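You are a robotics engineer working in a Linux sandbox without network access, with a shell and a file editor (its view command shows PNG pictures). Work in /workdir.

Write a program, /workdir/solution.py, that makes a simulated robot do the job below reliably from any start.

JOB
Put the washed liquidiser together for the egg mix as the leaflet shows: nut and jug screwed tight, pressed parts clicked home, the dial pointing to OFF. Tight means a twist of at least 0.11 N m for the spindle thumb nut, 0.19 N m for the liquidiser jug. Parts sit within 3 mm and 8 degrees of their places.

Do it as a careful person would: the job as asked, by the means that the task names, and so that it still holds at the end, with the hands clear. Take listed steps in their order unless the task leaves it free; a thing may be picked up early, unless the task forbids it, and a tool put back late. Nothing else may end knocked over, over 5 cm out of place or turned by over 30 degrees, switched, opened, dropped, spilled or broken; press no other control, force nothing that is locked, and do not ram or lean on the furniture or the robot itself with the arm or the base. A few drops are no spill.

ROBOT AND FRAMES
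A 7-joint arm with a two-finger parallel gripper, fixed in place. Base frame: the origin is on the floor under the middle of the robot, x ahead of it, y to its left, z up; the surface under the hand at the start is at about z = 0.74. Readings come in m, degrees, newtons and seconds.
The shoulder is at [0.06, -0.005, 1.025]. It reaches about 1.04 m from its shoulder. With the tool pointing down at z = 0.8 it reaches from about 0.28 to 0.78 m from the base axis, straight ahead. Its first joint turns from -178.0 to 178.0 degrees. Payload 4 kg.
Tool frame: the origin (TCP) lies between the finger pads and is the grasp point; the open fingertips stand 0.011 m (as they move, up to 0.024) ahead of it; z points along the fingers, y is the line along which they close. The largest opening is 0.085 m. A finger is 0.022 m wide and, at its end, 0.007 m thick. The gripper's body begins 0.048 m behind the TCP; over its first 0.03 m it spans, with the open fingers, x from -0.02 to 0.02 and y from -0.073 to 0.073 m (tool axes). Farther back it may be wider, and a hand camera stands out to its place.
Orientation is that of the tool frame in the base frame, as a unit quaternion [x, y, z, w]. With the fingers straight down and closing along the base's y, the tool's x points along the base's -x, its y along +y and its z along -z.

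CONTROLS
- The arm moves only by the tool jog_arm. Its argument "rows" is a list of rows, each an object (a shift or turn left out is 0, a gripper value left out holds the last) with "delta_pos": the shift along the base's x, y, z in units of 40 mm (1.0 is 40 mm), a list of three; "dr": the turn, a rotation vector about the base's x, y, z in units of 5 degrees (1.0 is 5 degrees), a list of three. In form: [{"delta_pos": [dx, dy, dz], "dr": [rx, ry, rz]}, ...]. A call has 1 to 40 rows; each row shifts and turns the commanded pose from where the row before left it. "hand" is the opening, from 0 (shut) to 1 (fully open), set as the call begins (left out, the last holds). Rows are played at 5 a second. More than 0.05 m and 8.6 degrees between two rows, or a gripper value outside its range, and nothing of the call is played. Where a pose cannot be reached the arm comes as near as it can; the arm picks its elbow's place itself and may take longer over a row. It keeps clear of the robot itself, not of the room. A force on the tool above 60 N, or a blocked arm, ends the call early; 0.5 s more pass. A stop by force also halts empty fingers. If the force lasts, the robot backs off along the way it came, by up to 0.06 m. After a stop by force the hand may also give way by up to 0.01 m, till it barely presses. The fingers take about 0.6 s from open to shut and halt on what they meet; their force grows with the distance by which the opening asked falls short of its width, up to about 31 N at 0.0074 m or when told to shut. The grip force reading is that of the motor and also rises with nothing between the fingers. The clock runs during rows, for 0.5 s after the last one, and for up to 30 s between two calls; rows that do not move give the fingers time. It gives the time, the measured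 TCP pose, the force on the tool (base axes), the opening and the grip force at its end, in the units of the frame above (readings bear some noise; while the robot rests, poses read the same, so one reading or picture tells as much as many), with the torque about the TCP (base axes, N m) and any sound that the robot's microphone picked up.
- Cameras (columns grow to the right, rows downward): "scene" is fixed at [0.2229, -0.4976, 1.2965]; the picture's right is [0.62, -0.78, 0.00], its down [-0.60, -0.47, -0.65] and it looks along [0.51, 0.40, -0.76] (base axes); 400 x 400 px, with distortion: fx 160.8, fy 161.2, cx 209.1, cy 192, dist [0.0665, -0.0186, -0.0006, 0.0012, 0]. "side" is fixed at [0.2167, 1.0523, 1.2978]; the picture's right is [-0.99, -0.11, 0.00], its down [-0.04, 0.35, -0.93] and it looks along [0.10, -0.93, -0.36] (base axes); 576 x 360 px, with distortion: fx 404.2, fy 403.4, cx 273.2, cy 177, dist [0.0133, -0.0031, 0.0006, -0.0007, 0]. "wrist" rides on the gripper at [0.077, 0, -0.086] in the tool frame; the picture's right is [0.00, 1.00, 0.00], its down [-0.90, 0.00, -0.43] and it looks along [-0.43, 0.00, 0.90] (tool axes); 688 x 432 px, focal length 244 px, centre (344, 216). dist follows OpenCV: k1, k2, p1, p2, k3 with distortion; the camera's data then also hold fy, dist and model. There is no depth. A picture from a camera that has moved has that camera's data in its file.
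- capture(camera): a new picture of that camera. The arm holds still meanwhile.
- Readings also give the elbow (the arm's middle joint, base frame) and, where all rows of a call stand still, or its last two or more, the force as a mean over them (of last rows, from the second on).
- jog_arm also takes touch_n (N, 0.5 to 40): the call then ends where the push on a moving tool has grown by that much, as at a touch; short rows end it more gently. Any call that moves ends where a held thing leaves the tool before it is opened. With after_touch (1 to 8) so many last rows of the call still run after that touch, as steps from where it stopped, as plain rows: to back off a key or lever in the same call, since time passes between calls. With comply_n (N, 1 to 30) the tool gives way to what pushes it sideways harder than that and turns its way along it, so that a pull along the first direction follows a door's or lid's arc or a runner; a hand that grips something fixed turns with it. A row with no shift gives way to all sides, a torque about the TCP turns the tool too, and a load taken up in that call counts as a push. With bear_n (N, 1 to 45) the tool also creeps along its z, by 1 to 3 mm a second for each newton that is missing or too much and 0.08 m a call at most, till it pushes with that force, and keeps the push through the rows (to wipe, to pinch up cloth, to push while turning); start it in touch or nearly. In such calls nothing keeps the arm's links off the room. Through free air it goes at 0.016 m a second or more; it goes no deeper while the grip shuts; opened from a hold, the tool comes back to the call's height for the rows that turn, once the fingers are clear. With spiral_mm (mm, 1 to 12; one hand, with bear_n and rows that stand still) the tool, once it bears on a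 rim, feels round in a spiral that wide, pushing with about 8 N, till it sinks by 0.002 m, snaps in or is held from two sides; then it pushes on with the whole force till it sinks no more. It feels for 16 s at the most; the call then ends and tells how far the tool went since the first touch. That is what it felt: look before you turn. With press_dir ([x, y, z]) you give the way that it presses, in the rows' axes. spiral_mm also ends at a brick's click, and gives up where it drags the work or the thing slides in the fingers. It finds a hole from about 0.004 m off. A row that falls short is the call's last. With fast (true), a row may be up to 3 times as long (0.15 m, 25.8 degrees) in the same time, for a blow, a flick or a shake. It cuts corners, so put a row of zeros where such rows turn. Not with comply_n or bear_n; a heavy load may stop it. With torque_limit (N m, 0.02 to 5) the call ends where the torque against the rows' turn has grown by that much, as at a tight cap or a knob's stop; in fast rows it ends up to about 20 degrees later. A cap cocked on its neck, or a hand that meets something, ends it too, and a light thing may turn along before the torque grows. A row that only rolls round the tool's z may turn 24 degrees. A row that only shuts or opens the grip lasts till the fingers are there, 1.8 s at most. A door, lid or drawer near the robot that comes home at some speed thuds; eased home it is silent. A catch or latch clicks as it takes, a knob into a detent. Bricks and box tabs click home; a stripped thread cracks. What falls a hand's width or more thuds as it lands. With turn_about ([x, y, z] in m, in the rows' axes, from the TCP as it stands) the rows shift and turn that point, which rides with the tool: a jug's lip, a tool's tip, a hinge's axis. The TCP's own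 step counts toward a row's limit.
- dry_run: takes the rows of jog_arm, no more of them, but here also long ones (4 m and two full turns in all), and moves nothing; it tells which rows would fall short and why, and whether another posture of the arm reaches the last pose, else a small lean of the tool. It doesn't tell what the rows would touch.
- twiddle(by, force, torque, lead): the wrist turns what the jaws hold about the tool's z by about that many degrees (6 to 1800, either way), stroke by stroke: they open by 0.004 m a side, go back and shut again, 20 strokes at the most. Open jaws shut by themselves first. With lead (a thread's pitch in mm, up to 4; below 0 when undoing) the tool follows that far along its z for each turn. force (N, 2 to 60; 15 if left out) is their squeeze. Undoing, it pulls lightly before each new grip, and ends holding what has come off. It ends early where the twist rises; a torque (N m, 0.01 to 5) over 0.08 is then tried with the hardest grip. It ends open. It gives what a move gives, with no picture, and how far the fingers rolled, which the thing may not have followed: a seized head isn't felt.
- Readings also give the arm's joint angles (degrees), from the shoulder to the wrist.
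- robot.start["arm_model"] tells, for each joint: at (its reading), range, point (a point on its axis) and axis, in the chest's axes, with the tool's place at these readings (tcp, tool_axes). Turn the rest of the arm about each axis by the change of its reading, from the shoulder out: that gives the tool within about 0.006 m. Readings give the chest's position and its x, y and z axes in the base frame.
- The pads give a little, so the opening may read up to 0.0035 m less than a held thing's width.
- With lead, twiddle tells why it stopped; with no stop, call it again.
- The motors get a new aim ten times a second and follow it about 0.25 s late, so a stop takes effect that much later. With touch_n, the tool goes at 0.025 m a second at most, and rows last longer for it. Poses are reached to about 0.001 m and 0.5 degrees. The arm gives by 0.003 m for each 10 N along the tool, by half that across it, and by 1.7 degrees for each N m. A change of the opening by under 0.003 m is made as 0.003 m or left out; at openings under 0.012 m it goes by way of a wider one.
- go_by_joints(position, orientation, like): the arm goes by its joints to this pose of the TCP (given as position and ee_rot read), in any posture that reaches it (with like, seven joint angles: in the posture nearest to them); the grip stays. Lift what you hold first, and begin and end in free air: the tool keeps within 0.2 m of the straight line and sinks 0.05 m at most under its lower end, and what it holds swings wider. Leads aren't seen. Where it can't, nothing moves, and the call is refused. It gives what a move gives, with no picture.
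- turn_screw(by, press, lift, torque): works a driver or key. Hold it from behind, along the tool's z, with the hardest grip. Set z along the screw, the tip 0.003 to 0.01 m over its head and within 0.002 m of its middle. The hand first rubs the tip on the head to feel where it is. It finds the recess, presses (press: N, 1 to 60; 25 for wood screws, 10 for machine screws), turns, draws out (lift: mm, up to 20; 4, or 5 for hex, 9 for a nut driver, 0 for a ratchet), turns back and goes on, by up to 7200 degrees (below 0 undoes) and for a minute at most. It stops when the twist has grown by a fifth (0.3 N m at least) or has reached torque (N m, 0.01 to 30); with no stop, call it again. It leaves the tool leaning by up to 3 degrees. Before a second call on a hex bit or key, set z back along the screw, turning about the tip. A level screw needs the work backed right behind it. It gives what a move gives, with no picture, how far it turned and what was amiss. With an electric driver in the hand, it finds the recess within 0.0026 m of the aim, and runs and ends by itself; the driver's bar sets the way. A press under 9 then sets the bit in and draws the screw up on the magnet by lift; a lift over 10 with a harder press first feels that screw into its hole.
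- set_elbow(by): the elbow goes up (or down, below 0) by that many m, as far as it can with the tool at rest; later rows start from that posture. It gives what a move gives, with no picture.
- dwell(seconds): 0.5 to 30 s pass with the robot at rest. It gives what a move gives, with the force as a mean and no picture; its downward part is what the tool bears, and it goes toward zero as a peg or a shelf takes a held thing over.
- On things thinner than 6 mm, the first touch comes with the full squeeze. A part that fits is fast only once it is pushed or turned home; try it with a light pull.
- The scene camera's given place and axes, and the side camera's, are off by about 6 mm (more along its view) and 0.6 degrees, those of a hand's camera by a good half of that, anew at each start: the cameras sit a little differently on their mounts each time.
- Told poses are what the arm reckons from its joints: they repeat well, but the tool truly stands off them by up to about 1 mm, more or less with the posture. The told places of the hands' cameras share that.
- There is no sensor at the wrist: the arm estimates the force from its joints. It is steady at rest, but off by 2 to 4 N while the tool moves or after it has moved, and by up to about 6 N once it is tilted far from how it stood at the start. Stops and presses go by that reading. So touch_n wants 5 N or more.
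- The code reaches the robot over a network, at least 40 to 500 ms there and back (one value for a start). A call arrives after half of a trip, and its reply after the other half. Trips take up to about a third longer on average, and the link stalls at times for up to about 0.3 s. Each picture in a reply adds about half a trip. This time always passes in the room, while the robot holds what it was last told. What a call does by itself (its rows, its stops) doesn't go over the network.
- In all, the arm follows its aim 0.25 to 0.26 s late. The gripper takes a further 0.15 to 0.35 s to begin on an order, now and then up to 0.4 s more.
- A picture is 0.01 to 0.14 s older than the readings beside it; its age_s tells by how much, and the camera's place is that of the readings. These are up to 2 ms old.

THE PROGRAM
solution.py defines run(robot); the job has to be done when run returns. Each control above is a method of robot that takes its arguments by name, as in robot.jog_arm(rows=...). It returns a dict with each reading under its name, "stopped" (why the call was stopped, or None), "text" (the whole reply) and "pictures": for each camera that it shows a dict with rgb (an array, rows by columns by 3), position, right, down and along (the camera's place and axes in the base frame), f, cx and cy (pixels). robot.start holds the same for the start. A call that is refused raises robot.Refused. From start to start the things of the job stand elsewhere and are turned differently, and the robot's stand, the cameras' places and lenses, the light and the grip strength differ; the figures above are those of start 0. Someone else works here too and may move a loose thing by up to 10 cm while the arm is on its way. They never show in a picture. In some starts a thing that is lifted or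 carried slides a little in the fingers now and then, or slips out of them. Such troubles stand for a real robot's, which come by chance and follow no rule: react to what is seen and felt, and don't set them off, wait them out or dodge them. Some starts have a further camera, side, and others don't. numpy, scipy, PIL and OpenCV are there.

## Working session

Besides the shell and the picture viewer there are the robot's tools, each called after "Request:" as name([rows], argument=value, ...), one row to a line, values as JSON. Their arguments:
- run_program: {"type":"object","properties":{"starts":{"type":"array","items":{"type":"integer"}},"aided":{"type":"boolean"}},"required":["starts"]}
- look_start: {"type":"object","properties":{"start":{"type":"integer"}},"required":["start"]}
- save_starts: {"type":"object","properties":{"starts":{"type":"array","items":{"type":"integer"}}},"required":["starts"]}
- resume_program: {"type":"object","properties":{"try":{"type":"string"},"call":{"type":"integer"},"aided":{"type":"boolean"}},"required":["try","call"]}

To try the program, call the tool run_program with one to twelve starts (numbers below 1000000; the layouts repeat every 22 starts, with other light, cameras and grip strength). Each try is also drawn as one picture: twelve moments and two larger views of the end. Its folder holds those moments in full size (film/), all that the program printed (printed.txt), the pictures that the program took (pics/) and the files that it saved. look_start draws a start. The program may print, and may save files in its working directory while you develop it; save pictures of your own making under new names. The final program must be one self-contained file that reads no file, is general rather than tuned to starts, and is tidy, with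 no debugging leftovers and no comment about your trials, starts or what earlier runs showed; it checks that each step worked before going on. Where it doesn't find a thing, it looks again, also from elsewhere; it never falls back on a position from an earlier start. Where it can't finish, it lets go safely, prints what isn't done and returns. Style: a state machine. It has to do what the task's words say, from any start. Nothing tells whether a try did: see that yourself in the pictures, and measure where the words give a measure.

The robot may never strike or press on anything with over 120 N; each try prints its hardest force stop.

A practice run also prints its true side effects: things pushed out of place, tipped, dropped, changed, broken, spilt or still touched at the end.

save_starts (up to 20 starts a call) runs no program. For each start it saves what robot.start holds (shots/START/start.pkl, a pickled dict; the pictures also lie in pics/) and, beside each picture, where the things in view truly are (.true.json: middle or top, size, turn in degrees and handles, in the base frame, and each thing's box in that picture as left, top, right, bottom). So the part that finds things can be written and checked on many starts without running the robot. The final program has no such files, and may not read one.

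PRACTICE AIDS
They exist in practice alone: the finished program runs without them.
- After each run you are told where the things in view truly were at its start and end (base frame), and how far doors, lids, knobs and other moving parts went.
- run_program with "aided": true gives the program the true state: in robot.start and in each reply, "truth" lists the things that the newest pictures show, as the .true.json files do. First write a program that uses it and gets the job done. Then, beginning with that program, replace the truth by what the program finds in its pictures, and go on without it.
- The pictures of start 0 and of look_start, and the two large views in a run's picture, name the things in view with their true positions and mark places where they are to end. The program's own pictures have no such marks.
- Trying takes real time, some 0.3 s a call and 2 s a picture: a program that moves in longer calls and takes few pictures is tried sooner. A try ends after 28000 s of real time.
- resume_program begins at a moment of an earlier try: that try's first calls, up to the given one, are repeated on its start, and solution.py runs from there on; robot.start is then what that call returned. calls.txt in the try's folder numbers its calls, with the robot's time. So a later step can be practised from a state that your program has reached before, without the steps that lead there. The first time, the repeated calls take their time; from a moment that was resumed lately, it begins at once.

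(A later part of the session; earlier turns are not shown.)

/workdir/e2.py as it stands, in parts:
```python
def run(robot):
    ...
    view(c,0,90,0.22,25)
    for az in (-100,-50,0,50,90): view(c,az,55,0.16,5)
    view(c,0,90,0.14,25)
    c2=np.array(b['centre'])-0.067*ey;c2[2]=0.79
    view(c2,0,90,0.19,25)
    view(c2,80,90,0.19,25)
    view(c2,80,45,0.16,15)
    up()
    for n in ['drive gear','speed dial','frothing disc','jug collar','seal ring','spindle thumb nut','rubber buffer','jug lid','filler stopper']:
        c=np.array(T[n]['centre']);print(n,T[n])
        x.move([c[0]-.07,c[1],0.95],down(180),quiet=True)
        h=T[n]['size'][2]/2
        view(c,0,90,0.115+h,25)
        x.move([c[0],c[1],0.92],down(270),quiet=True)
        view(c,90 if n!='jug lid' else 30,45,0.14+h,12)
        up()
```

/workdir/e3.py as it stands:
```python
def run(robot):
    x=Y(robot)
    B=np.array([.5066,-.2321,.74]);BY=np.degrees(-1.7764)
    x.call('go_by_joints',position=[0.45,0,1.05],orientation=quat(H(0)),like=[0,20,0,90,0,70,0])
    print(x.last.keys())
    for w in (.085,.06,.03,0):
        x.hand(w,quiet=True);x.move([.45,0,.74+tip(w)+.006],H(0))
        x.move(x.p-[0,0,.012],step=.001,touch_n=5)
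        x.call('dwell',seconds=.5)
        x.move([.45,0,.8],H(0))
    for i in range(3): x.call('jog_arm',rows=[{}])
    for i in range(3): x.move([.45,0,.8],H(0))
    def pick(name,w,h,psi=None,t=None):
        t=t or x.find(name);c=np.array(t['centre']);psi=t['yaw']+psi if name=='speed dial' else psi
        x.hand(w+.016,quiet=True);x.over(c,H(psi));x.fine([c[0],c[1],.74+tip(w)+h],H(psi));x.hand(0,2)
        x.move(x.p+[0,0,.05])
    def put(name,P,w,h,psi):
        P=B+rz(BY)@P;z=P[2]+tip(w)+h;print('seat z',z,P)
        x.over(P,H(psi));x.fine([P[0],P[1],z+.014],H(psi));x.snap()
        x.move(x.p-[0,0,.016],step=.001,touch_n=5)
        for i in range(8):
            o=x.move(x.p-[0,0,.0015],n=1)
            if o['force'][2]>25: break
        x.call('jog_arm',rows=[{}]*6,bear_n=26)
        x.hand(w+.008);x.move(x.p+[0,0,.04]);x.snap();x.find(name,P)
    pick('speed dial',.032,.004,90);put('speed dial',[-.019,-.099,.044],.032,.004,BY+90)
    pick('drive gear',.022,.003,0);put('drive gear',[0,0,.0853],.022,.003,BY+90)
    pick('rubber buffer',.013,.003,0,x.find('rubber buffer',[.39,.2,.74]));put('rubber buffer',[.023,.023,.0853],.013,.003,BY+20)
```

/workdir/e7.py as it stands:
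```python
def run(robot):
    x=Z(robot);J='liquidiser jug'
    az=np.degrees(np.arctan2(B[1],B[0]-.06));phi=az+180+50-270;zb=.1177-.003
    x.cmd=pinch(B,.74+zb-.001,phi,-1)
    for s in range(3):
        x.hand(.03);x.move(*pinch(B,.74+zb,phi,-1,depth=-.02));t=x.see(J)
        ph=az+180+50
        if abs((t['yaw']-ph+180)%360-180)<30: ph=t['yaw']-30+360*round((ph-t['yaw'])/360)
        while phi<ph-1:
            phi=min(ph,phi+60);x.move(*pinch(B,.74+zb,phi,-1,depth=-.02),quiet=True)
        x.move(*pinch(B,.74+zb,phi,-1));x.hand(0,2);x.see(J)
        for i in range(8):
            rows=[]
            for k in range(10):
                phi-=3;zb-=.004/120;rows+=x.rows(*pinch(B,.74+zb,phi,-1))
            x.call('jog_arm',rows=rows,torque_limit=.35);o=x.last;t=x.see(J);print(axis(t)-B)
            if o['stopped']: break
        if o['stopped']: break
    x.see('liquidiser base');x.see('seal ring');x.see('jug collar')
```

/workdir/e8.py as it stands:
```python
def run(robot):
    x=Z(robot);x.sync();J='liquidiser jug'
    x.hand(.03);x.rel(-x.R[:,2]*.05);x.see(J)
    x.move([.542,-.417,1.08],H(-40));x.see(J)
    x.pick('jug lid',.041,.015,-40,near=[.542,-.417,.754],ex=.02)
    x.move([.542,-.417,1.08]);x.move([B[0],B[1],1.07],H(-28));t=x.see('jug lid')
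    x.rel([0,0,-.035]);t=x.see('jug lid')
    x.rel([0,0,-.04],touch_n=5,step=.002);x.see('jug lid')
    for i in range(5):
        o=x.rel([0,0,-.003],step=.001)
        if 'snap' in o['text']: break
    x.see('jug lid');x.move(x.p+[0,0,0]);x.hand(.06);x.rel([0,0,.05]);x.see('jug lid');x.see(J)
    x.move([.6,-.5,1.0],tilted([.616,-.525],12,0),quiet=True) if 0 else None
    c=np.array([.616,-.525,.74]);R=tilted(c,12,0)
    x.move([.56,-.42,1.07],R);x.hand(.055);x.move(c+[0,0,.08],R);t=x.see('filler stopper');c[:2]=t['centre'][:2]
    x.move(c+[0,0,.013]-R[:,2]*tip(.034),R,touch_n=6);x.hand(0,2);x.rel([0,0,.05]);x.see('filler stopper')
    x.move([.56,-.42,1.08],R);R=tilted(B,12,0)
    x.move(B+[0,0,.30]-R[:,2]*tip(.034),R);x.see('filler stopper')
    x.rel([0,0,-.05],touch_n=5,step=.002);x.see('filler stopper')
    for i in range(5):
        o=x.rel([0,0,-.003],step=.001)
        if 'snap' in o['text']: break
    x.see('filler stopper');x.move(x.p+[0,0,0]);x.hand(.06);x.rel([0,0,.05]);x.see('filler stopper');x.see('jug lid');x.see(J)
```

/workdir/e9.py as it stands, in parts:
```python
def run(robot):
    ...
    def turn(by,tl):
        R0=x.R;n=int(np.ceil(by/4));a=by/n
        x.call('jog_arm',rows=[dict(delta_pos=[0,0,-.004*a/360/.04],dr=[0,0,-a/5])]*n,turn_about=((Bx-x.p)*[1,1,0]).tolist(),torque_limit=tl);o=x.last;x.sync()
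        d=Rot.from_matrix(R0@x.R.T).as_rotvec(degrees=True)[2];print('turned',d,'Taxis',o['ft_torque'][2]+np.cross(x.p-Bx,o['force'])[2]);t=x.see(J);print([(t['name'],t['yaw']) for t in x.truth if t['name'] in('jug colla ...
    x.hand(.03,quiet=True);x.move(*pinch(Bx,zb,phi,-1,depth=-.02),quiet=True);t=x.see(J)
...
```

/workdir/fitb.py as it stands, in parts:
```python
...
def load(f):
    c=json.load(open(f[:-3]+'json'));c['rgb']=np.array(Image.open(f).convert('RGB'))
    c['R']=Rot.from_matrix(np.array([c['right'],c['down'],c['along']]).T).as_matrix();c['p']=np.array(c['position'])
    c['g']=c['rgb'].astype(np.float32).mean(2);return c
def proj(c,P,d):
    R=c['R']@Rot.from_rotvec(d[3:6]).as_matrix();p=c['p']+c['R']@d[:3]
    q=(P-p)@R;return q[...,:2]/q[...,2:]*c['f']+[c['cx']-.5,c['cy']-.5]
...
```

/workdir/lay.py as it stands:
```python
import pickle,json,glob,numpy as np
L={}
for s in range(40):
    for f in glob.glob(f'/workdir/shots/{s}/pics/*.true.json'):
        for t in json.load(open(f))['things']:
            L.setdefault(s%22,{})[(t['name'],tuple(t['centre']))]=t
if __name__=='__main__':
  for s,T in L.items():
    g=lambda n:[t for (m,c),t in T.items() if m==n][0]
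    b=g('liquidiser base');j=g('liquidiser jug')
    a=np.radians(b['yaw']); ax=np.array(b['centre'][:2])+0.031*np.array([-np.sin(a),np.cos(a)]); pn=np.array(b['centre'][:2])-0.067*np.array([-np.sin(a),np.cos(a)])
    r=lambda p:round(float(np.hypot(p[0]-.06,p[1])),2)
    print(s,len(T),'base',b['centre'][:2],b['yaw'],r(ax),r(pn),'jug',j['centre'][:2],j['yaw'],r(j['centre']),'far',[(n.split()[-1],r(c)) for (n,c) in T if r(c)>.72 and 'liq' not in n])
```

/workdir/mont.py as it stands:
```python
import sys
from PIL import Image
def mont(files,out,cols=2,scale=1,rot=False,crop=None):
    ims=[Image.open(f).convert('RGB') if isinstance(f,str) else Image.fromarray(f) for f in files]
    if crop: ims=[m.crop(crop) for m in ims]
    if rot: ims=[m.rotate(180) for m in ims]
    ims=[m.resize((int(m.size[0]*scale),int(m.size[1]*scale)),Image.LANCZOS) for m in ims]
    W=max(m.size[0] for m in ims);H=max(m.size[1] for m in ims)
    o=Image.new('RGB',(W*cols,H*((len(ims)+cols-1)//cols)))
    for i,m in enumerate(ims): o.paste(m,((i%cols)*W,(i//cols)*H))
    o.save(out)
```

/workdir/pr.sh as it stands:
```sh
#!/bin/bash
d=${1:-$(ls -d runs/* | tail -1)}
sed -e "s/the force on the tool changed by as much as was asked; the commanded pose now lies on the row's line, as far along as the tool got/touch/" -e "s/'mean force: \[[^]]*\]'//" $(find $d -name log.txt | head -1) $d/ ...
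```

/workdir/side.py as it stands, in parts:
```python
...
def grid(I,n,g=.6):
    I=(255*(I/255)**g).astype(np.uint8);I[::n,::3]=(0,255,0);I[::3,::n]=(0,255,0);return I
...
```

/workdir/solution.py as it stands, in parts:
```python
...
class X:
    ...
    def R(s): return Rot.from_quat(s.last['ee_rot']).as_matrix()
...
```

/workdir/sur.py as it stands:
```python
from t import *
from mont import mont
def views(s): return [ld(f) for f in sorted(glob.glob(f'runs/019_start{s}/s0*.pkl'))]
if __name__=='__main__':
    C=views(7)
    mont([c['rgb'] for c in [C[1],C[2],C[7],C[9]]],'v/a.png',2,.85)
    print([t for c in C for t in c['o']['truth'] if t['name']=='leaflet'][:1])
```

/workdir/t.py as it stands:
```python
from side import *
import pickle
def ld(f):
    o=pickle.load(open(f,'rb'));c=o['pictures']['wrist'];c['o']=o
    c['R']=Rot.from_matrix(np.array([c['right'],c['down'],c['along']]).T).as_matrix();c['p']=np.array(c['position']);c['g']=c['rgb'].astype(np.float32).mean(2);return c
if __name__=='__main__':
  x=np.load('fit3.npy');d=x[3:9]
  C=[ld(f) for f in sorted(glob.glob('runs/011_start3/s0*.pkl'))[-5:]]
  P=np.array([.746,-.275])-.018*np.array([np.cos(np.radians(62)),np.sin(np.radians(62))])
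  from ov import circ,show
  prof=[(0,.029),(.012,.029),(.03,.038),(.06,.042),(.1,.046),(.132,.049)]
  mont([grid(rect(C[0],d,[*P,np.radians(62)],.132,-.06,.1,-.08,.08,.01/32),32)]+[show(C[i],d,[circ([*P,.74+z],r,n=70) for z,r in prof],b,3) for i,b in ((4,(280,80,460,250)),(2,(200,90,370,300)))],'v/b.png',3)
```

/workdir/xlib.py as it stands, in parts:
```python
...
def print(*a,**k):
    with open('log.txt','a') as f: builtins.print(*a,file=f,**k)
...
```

View /workdir/v/a.png

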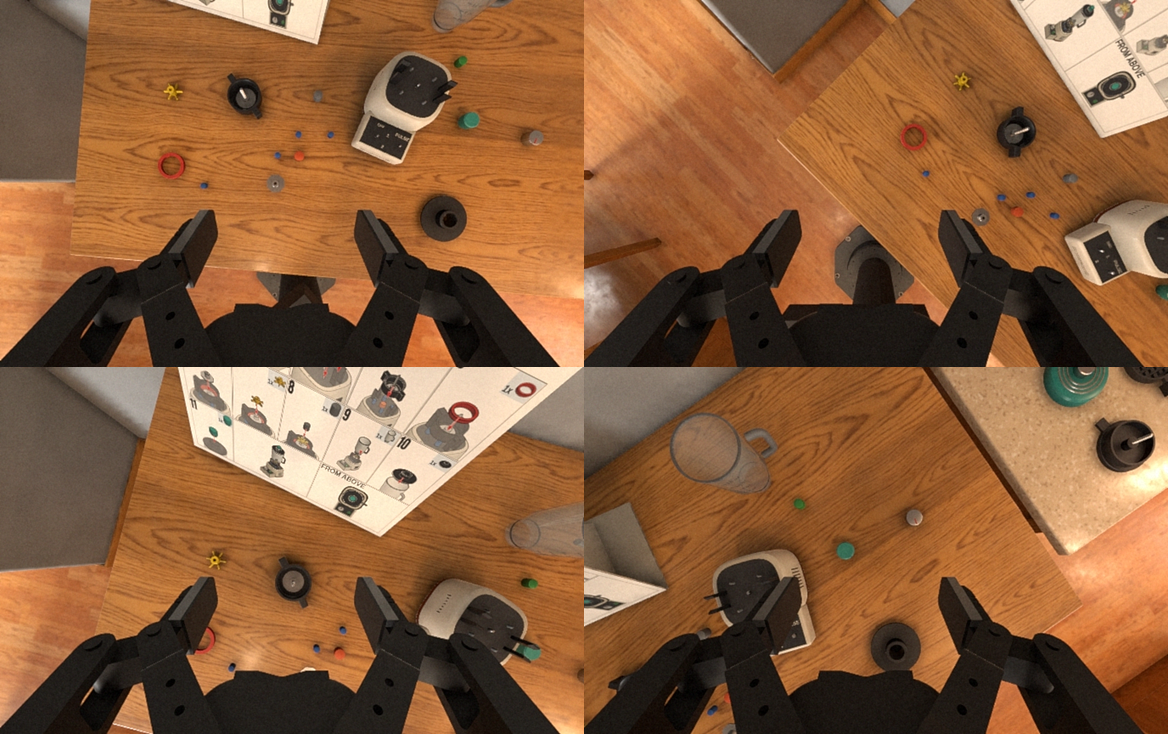

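```bash
cd /workdir; cat > col.py <<'EOF'
from sur import *
from lay import L
import matplotlib; matplotlib.use('Agg'); import matplotlib.pyplot as plt
S={'rubber buffer':(0,.012,'b'),'drive gear':(.004,.012,'orangered'),'pulse button':(.003,.015,'g'),'speed dial':(.006,.018,'silver'),'seal ring':(.0255,.008,'r'),'frothing disc':(.014,.004,'violet'),'egg beater star':(.006,.013,'gold'),'spindle thumb nut':(.005,.017,'dimgrey'),'jug lid':(.035,.012,'k'),'filler stopper':(.008,.025,'teal'),'jug collar':(.034,.02,'purple')}
fig,ax=plt.subplots(1,2,figsize=(13,6))
for s in range(12):
    C=views(s);Wd=[];Q={}
    for c in C:
        I=cv2.GaussianBlur(c['rgb'].astype(np.float32),(0,0),.6)
        for (n,ce),t in L[s].items():
            if n not in S: continue
            r,h,_=S[n];a=np.arange(6)*1.05
            for rr,hh,dst in ((r,h,Q.setdefault(n,[])),(max(t['size'][:2])/2+.02,0,Wd)):
                uv=proj(c,np.c_[ce[0]+rr*np.cos(a),ce[1]+rr*np.sin(a),a*0+.74+hh],np.zeros(6)).round().astype(int)
                if (uv[:,0]>150).all() and (uv[:,0]<540).all() and (uv[:,1]>40).all() and (uv[:,1]<235).all(): dst+=list(I[uv[:,1],uv[:,0]])
    w=np.median(Wd,0);print(s,w.round(),np.log(w/w[1]).round(2),[np.median(c['rgb'][400:425,300:400],(0,1)).round() for c in C[1:8:3]])
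    for n,q in [('wood',Wd)]+list(Q.items()):
        if not len(q): continue
        l=np.log((np.array(q)+4)/(w+4));k=S[n][2] if n in S else 'peru'
        ax[0].plot(l[:,0]-l[:,1],l[:,2]-l[:,1],'.',c=k,ms=2);ax[1].plot(l[:,1],l[:,2]-l[:,0],'.',c=k,ms=2)
for a in ax:a.grid()
plt.tight_layout();plt.savefig('v/a.png',dpi=85)
EOF
python col.py
```

```text
Traceback (most recent call last):
  File "/workdir/col.py", line 3, in <module>
    import matplotlib; matplotlib.use('Agg'); import matplotlib.pyplot as plt
    ^^^^^^^^^^^^^^^^^
ModuleNotFoundError: No module named 'matplotlib'
```

View /workdir/v/a.png

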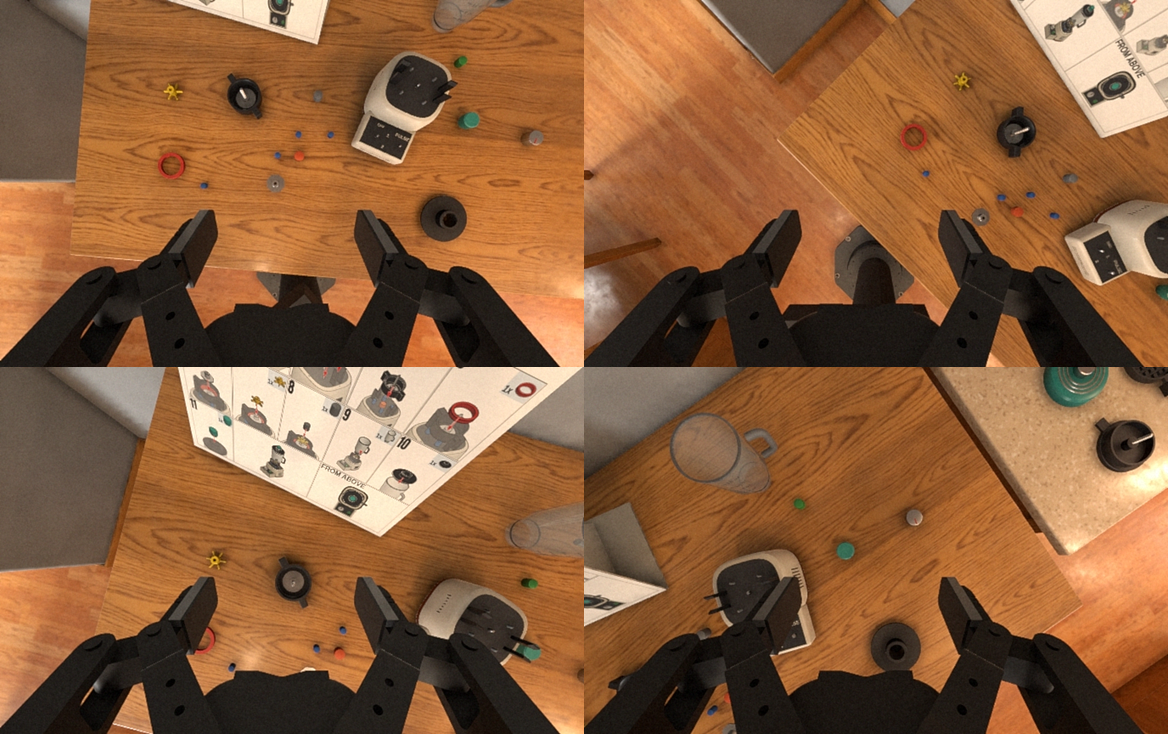

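```bash
cd /workdir && python - <<'EOF'
s=open('col.py').read()
s=s.replace("import matplotlib; matplotlib.use('Agg'); import matplotlib.pyplot as plt","from PIL import ImageDraw")
s=s.replace("fig,ax=plt.subplots(1,2,figsize=(13,6))","""im=Image.new('RGB',(1000,500),'white');D=ImageDraw.Draw(im)
for i in range(0,1001,50): D.line([i,0,i,500],fill=(0,0,0) if i in(250,750) else (230,230,230));D.line([0,i,1000,i],fill=(0,0,0) if i==350 else (230,230,230))
def plot(o,x,y,k):
    for a,b in zip(x,y): D.rectangle([o+250+a*100,350-b*100,o+251+a*100,351-b*100],fill=dict(b='blue',g='green',r='red',k='black').get(k,k))""")
s=s.replace("ax[0].plot(l[:,0]-l[:,1],l[:,2]-l[:,1],'.',c=k,ms=2);ax[1].plot(l[:,1],l[:,2]-l[:,0],'.',c=k,ms=2)","plot(0,l[:,0]-l[:,1],l[:,2]-l[:,1],k);plot(500,l[:,1],l[:,2]-l[:,0],k);A.setdefault(n,[]).append(np.median(np.c_[l[:,1],l[:,0]-l[:,1],l[:,2]-l[:,1]],0))")
s=s.replace("for s in range(12)","A={}\nfor s in range(12)")
s=s[:s.index("for a in ax")]+"im.save('v/a.png')\nfor n,a in A.items(): print(n,np.mean(a,0).round(2),np.std(a,0).round(2))\n"
open('col.py','w').write(s)
EOF
python col.py
```

```text
0 [125.  86.  50.] [ 0.38  0.   -0.54] [array([24., 22., 22.]), array([23., 23., 25.]), array([24., 23., 24.])]
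1 [145. 101.  56.] [ 0.36  0.   -0.6 ] [array([32., 30., 28.]), array([29., 30., 31.]), array([31., 30., 30.])]
2 [114.  76.  41.] [ 0.4   0.   -0.62] [array([18., 16., 15.]), array([14., 15., 15.]), array([18., 17., 17.])]
3 [138.  87.  46.] [ 0.46  0.   -0.63] [array([35., 30., 27.]), array([25., 23., 23.]), array([28., 25., 23.])]
4 [122.  80.  42.] [ 0.43  0.   -0.65] [array([22., 19., 17.]), array([19., 18., 18.]), array([22., 20., 18.])]
5 [124.  85.  46.] [ 0.38  0.   -0.62] [array([24., 22., 21.]), array([18., 18., 18.]), array([23., 22., 21.])]
6 [112.  73.  40.] [ 0.43  0.   -0.6 ] [array([18., 16., 15.]), array([24., 23., 24.]), array([22., 20., 20.])]
7 [158.  93.  43.] [ 0.53  0.   -0.78] [array([31., 27., 22.]), array([48., 43., 39.]), array([34., 30., 26.])]
8 [128.  83.  40.] [ 0.43  0.   -0.74] [array([24., 22., 18.]), array([19., 19., 17.]), array([23., 22., 20.])]
9 [154. 103.  54.] [ 0.41  0.   -0.64] [array([30., 27., 25.]), array([41., 39., 38.]), array([26., 24., 23.])]
10 [132.  92.  49.] [ 0.37  0.   -0.62] [array([27., 27., 25.]), array([41., 42., 41.]), array([30., 30., 29.])]
11 [156. 106.  59.] [ 0.39  0.   -0.59] [array([34., 32., 32.]), array([45., 44., 45.]), array([31., 31., 31.])]
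wood [-0. -0. -0.] [0.   0.01 0.01]
jug collar [-0.92 -0.25  0.5 ] [0.13 0.03 0.04]
seal ring [-0.5   0.52  0.23] [0.1  0.11 0.11]
frothing disc [-0.07 -0.34  0.56] [0.1  0.03 0.03]
egg beater star [ 0.28 -0.16 -0.55] [0.19 0.04 0.09]
drive gear [-0.25  0.41  0.05] [0.07 0.05 0.02]
rubber buffer [-0.25 -0.55  0.89] [0.1  0.28 0.23]
spindle thumb nut [-0.03 -0.33  0.52] [0.09 0.07 0.08]
jug lid [-1.   -0.32  0.55] [0.1  0.02 0.02]
filler stopper [ 0.16 -1.15  0.49] [0.06 0.04 0.02]
speed dial [ 0.06 -0.32  0.54] [0.08 0.02 0.02]
pulse button [ 0.08 -0.99 -0.08] [0.08 0.11 0.01]
```

View /workdir/v/a.png

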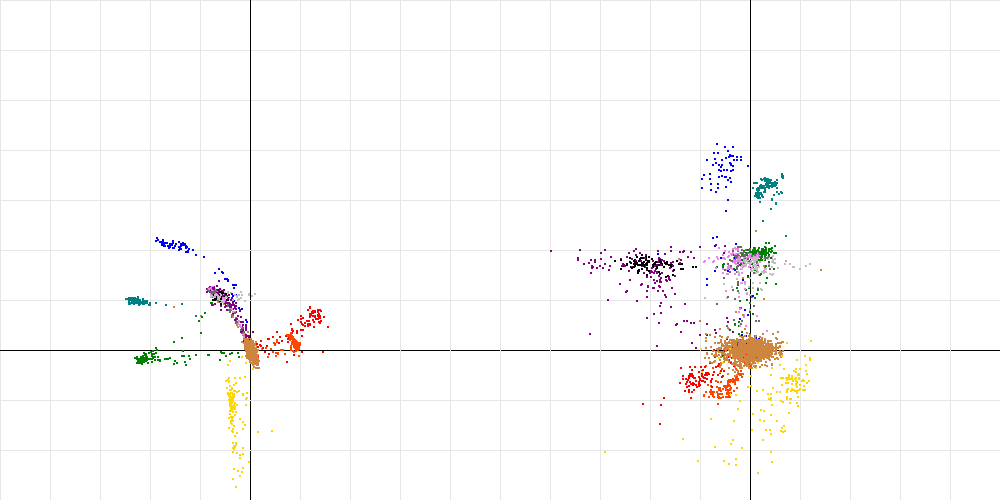

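```bash
cd /workdir && cat > crops.py <<'EOF'
from sur import *
from lay import L
N=['rubber buffer','drive gear','pulse button','speed dial','seal ring','frothing disc','egg beater star','spindle thumb nut','filler stopper','jug collar','jug lid']
out=[]
for s in (0,2,4,8,9,11):
    C=views(s)
    for n in N:
        ce=[c for (m,c) in L[s] if m==n][0]
        best=min(C,key=lambda c:np.linalg.norm(proj(c,np.array(ce),np.zeros(6))-[344,170]))
        u=proj(best,np.array(ce),np.zeros(6));k=(90 if 'jug' in n else 45)
        out.append(cv2.resize(cv2.getRectSubPix(best['rgb'],(k,k),(float(u[0]),float(u[1]))),(110,110),interpolation=cv2.INTER_CUBIC))
mont(out,'v/b.png',len(N))
EOF
python crops.py
```

```text
(no output)
```

View /workdir/v/b.png

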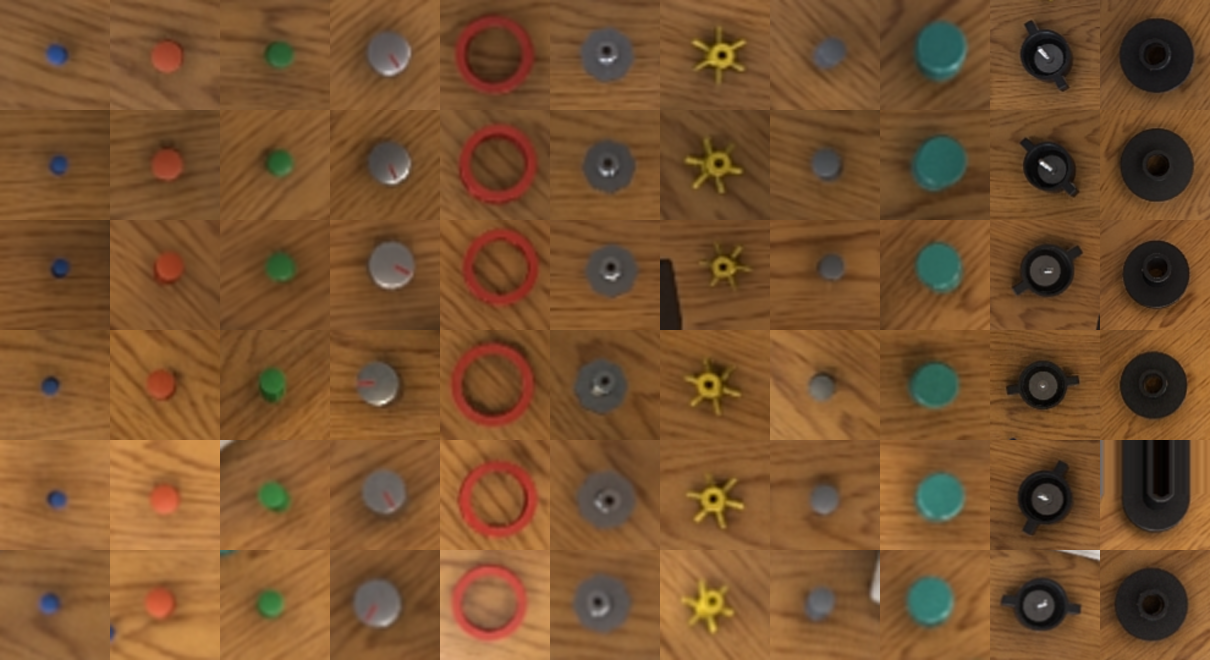

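```bash
cd /workdir
python - <<'EOF'
from sur import *
np.set_printoptions(suppress=True,precision=2)
for s in (0,5,7):
    C=views(s);D=[]
    for c in C:
        o=c['o'];R=Rot.from_quat(o['ee_rot']).as_matrix()
        D.append(np.r_[R.T@(c['p']-o['position'])*1000,Rot.from_matrix(R.T@c['R']).as_euler('yzx',degrees=True)[:0],(R.T@c['R'])[:,2]*1000])
    print(np.mean(D,0),np.std(D,0))
print({k:v for k,v in c.items() if k not in('rgb','o','g','R','p')},o['ee_rot'])
print(C[0]['o']['text'])
EOF
./pr.sh runs/011_start3 330 | grep -E "twi|SEE spindle" | head -12; grep -n "twiddle" runs/011_start3/solution.py | head
```

```text
twi{'by': 360, 'lead': 2, 'torque': 0.15} t 457.9 [0.506, -0.2314, 0.9085] F [1.0, -0.4, 1.2] T [0.01, 0.06, -0.06] w 0.0293 0.0 [, 'fingers rolled: 360.0', 'strokes: 3']
SEE spindle thumb nut [0.507, -0.231, 0.89] -117.0 0 [0.881, 0.898] tool [-0.8  0.5 18.5] base [ -1.2   0.2 150. ]
twi{'by': 720, 'lead': 2, 'torque': 0.15} t 516.0 [0.5059, -0.2311, 0.9074] F [-1.0, -1.6, 0.8] T [0.2, -0.2, -0.03] w 0.0293 0.1 [, 'fingers rolled: 720.0', 'strokes: 5']
SEE spindle thumb nut [0.507, -0.231, 0.888] -118.0 0 [0.879, 0.896] tool [-0.8  0.3 19.4] base [ -1.2   0.2 148. ]
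twi{'by': 720, 'lead': 2, 'torque': 0.15} t 574.7 [0.5047, -0.2301, 0.9072] F [-1.4, -1.5, 0.3] T [0.23, -0.28, -0.1] w 0.0293 0.1 [, 'fingers rolled: 720.0', 'strokes: 5']
SEE spindle thumb nut [0.506, -0.23, 0.886] -118.0 0 [0.877, 0.894] tool [-0.8  0.6 21.2] base [ -1.9  -1.  146. ]
twi{'by': 720, 'lead': 2, 'torque': 0.15} t 615.6 [0.5059, -0.2307, 0.9085] F [1.3, 0.7, 0.1] T [-0.31, 0.0, -0.15] w 0.0293 0.1 [, 'fingers rolled: 362.0', 'strokes: 4', 'stopped: the twist at the wrist rose to the torque asked for']
SEE spindle thumb nut [0.507, -0.231, 0.885] -135.0 0 [0.876, 0.893] tool [-0.6 -0.5 23.5] base [ -1.2   0.2 145. ]
[-4.0, 36.1, 38.4, 89.3, -24.7, 62.3, -101.5] the twist at the wrist rose to the torque asked for ['stopped', 'text', 'time', 'position', 'ee_rot', 'force', 'mean force', 'ft_torque', 'width', 'grip_force', 'joint angles', 'elbow', 'chest position', 'chest axes', 'fingers rolled', 'strokes', 'truth', 'pictures']
SEE spindle thumb nut [0.507, -0.23, 0.885] -137.0 0 [0.876, 0.893] tool [-1.3  0.4 23.5] base [ -2.1  -0.  145. ]
SEE spindle thumb nut [0.507, -0.23, 0.885] -138.0 0 [0.876, 0.893] tool [-1.   0.6 23.5] base [ -2.1  -0.  145. ]
SEE spindle thumb nut [0.507, -0.23, 0.885] -140.0 0 [0.876, 0.893] tool [-1.1  0.6 23.5] base [ -2.1  -0.  145. ]
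115:    x.call('twiddle',by=360,lead=2,torque=.15);x.see('spindle thumb nut');print(x.last['joint angles'])
117:        o=x.call('twiddle',by=720,lead=2,torque=.15);x.see('spindle thumb nut');x.see('jug collar');print(x.last['joint angles'],o['stopped'],list(o))Traceback (most recent call last):
  File "<stdin>", line 6, in <module>
KeyError: 'ee_rot'
```

```bash
cd /workdir && python - <<'EOF'
from sur import *
np.set_printoptions(suppress=True,precision=2)
c=views(0)[1]
print({k:v for k,v in c.items() if k not in('rgb','o','g','R','p')},list(c['o']))
D=[]
for s in range(40):
    o=pickle.load(open(f'shots/{s}/start.pkl','rb'));c=o['pictures']['wrist'];R=Rot.from_quat(o['ee_rot']).as_matrix()
    D.append(np.r_[R.T@(np.array(c['position'])-o['position'])*1000,R.T@c['along']*1000,c['f'],c['cx'],c['cy'],c['rgb'].shape[:2]])
print(np.mean(D,0),np.std(D,0),o['ee_rot'])
EOF
cat > cl.py <<'EOF'
from t import *
from mont import mont
import sys
f=sorted(glob.glob('runs/004_start3/pics/*wrist.png'));print(len(f))
C=[ld(x) for x in sorted(glob.glob('runs/014_start3/s0*.pkl'))]
D=[ld(x) for x in sorted(glob.glob('runs/016_start3/s0*.pkl'))]
mont([C[5]['rgb'],D[5]['rgb'],D[8]['rgb'],D[12]['rgb']],'v/a.png',2,.8)
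EOF
python cl.py
```

```text
{'position': array([ 0.38, -0.27,  1.2 ]), 'right': array([-0.65, -0.76, -0.  ]), 'down': array([-0.76,  0.65,  0.01]), 'along': array([-0.01,  0.01, -1.  ]), 'f': 243.7, 'cx': 344.0, 'cy': 216.0, 'age_s': 0.044} ['stopped', 'text', 'taken', 'truth', 'pictures']
[  76.87   -0.15  -86.97 -430.16    0.18  902.76  243.7   344.    216.
  432.    688.  ] [0.47 0.39 0.33 0.9  1.09 0.41 0.   0.   0.   0.   0.  ] [-0.001, 1.0, 0.0, 0.0]
29
```

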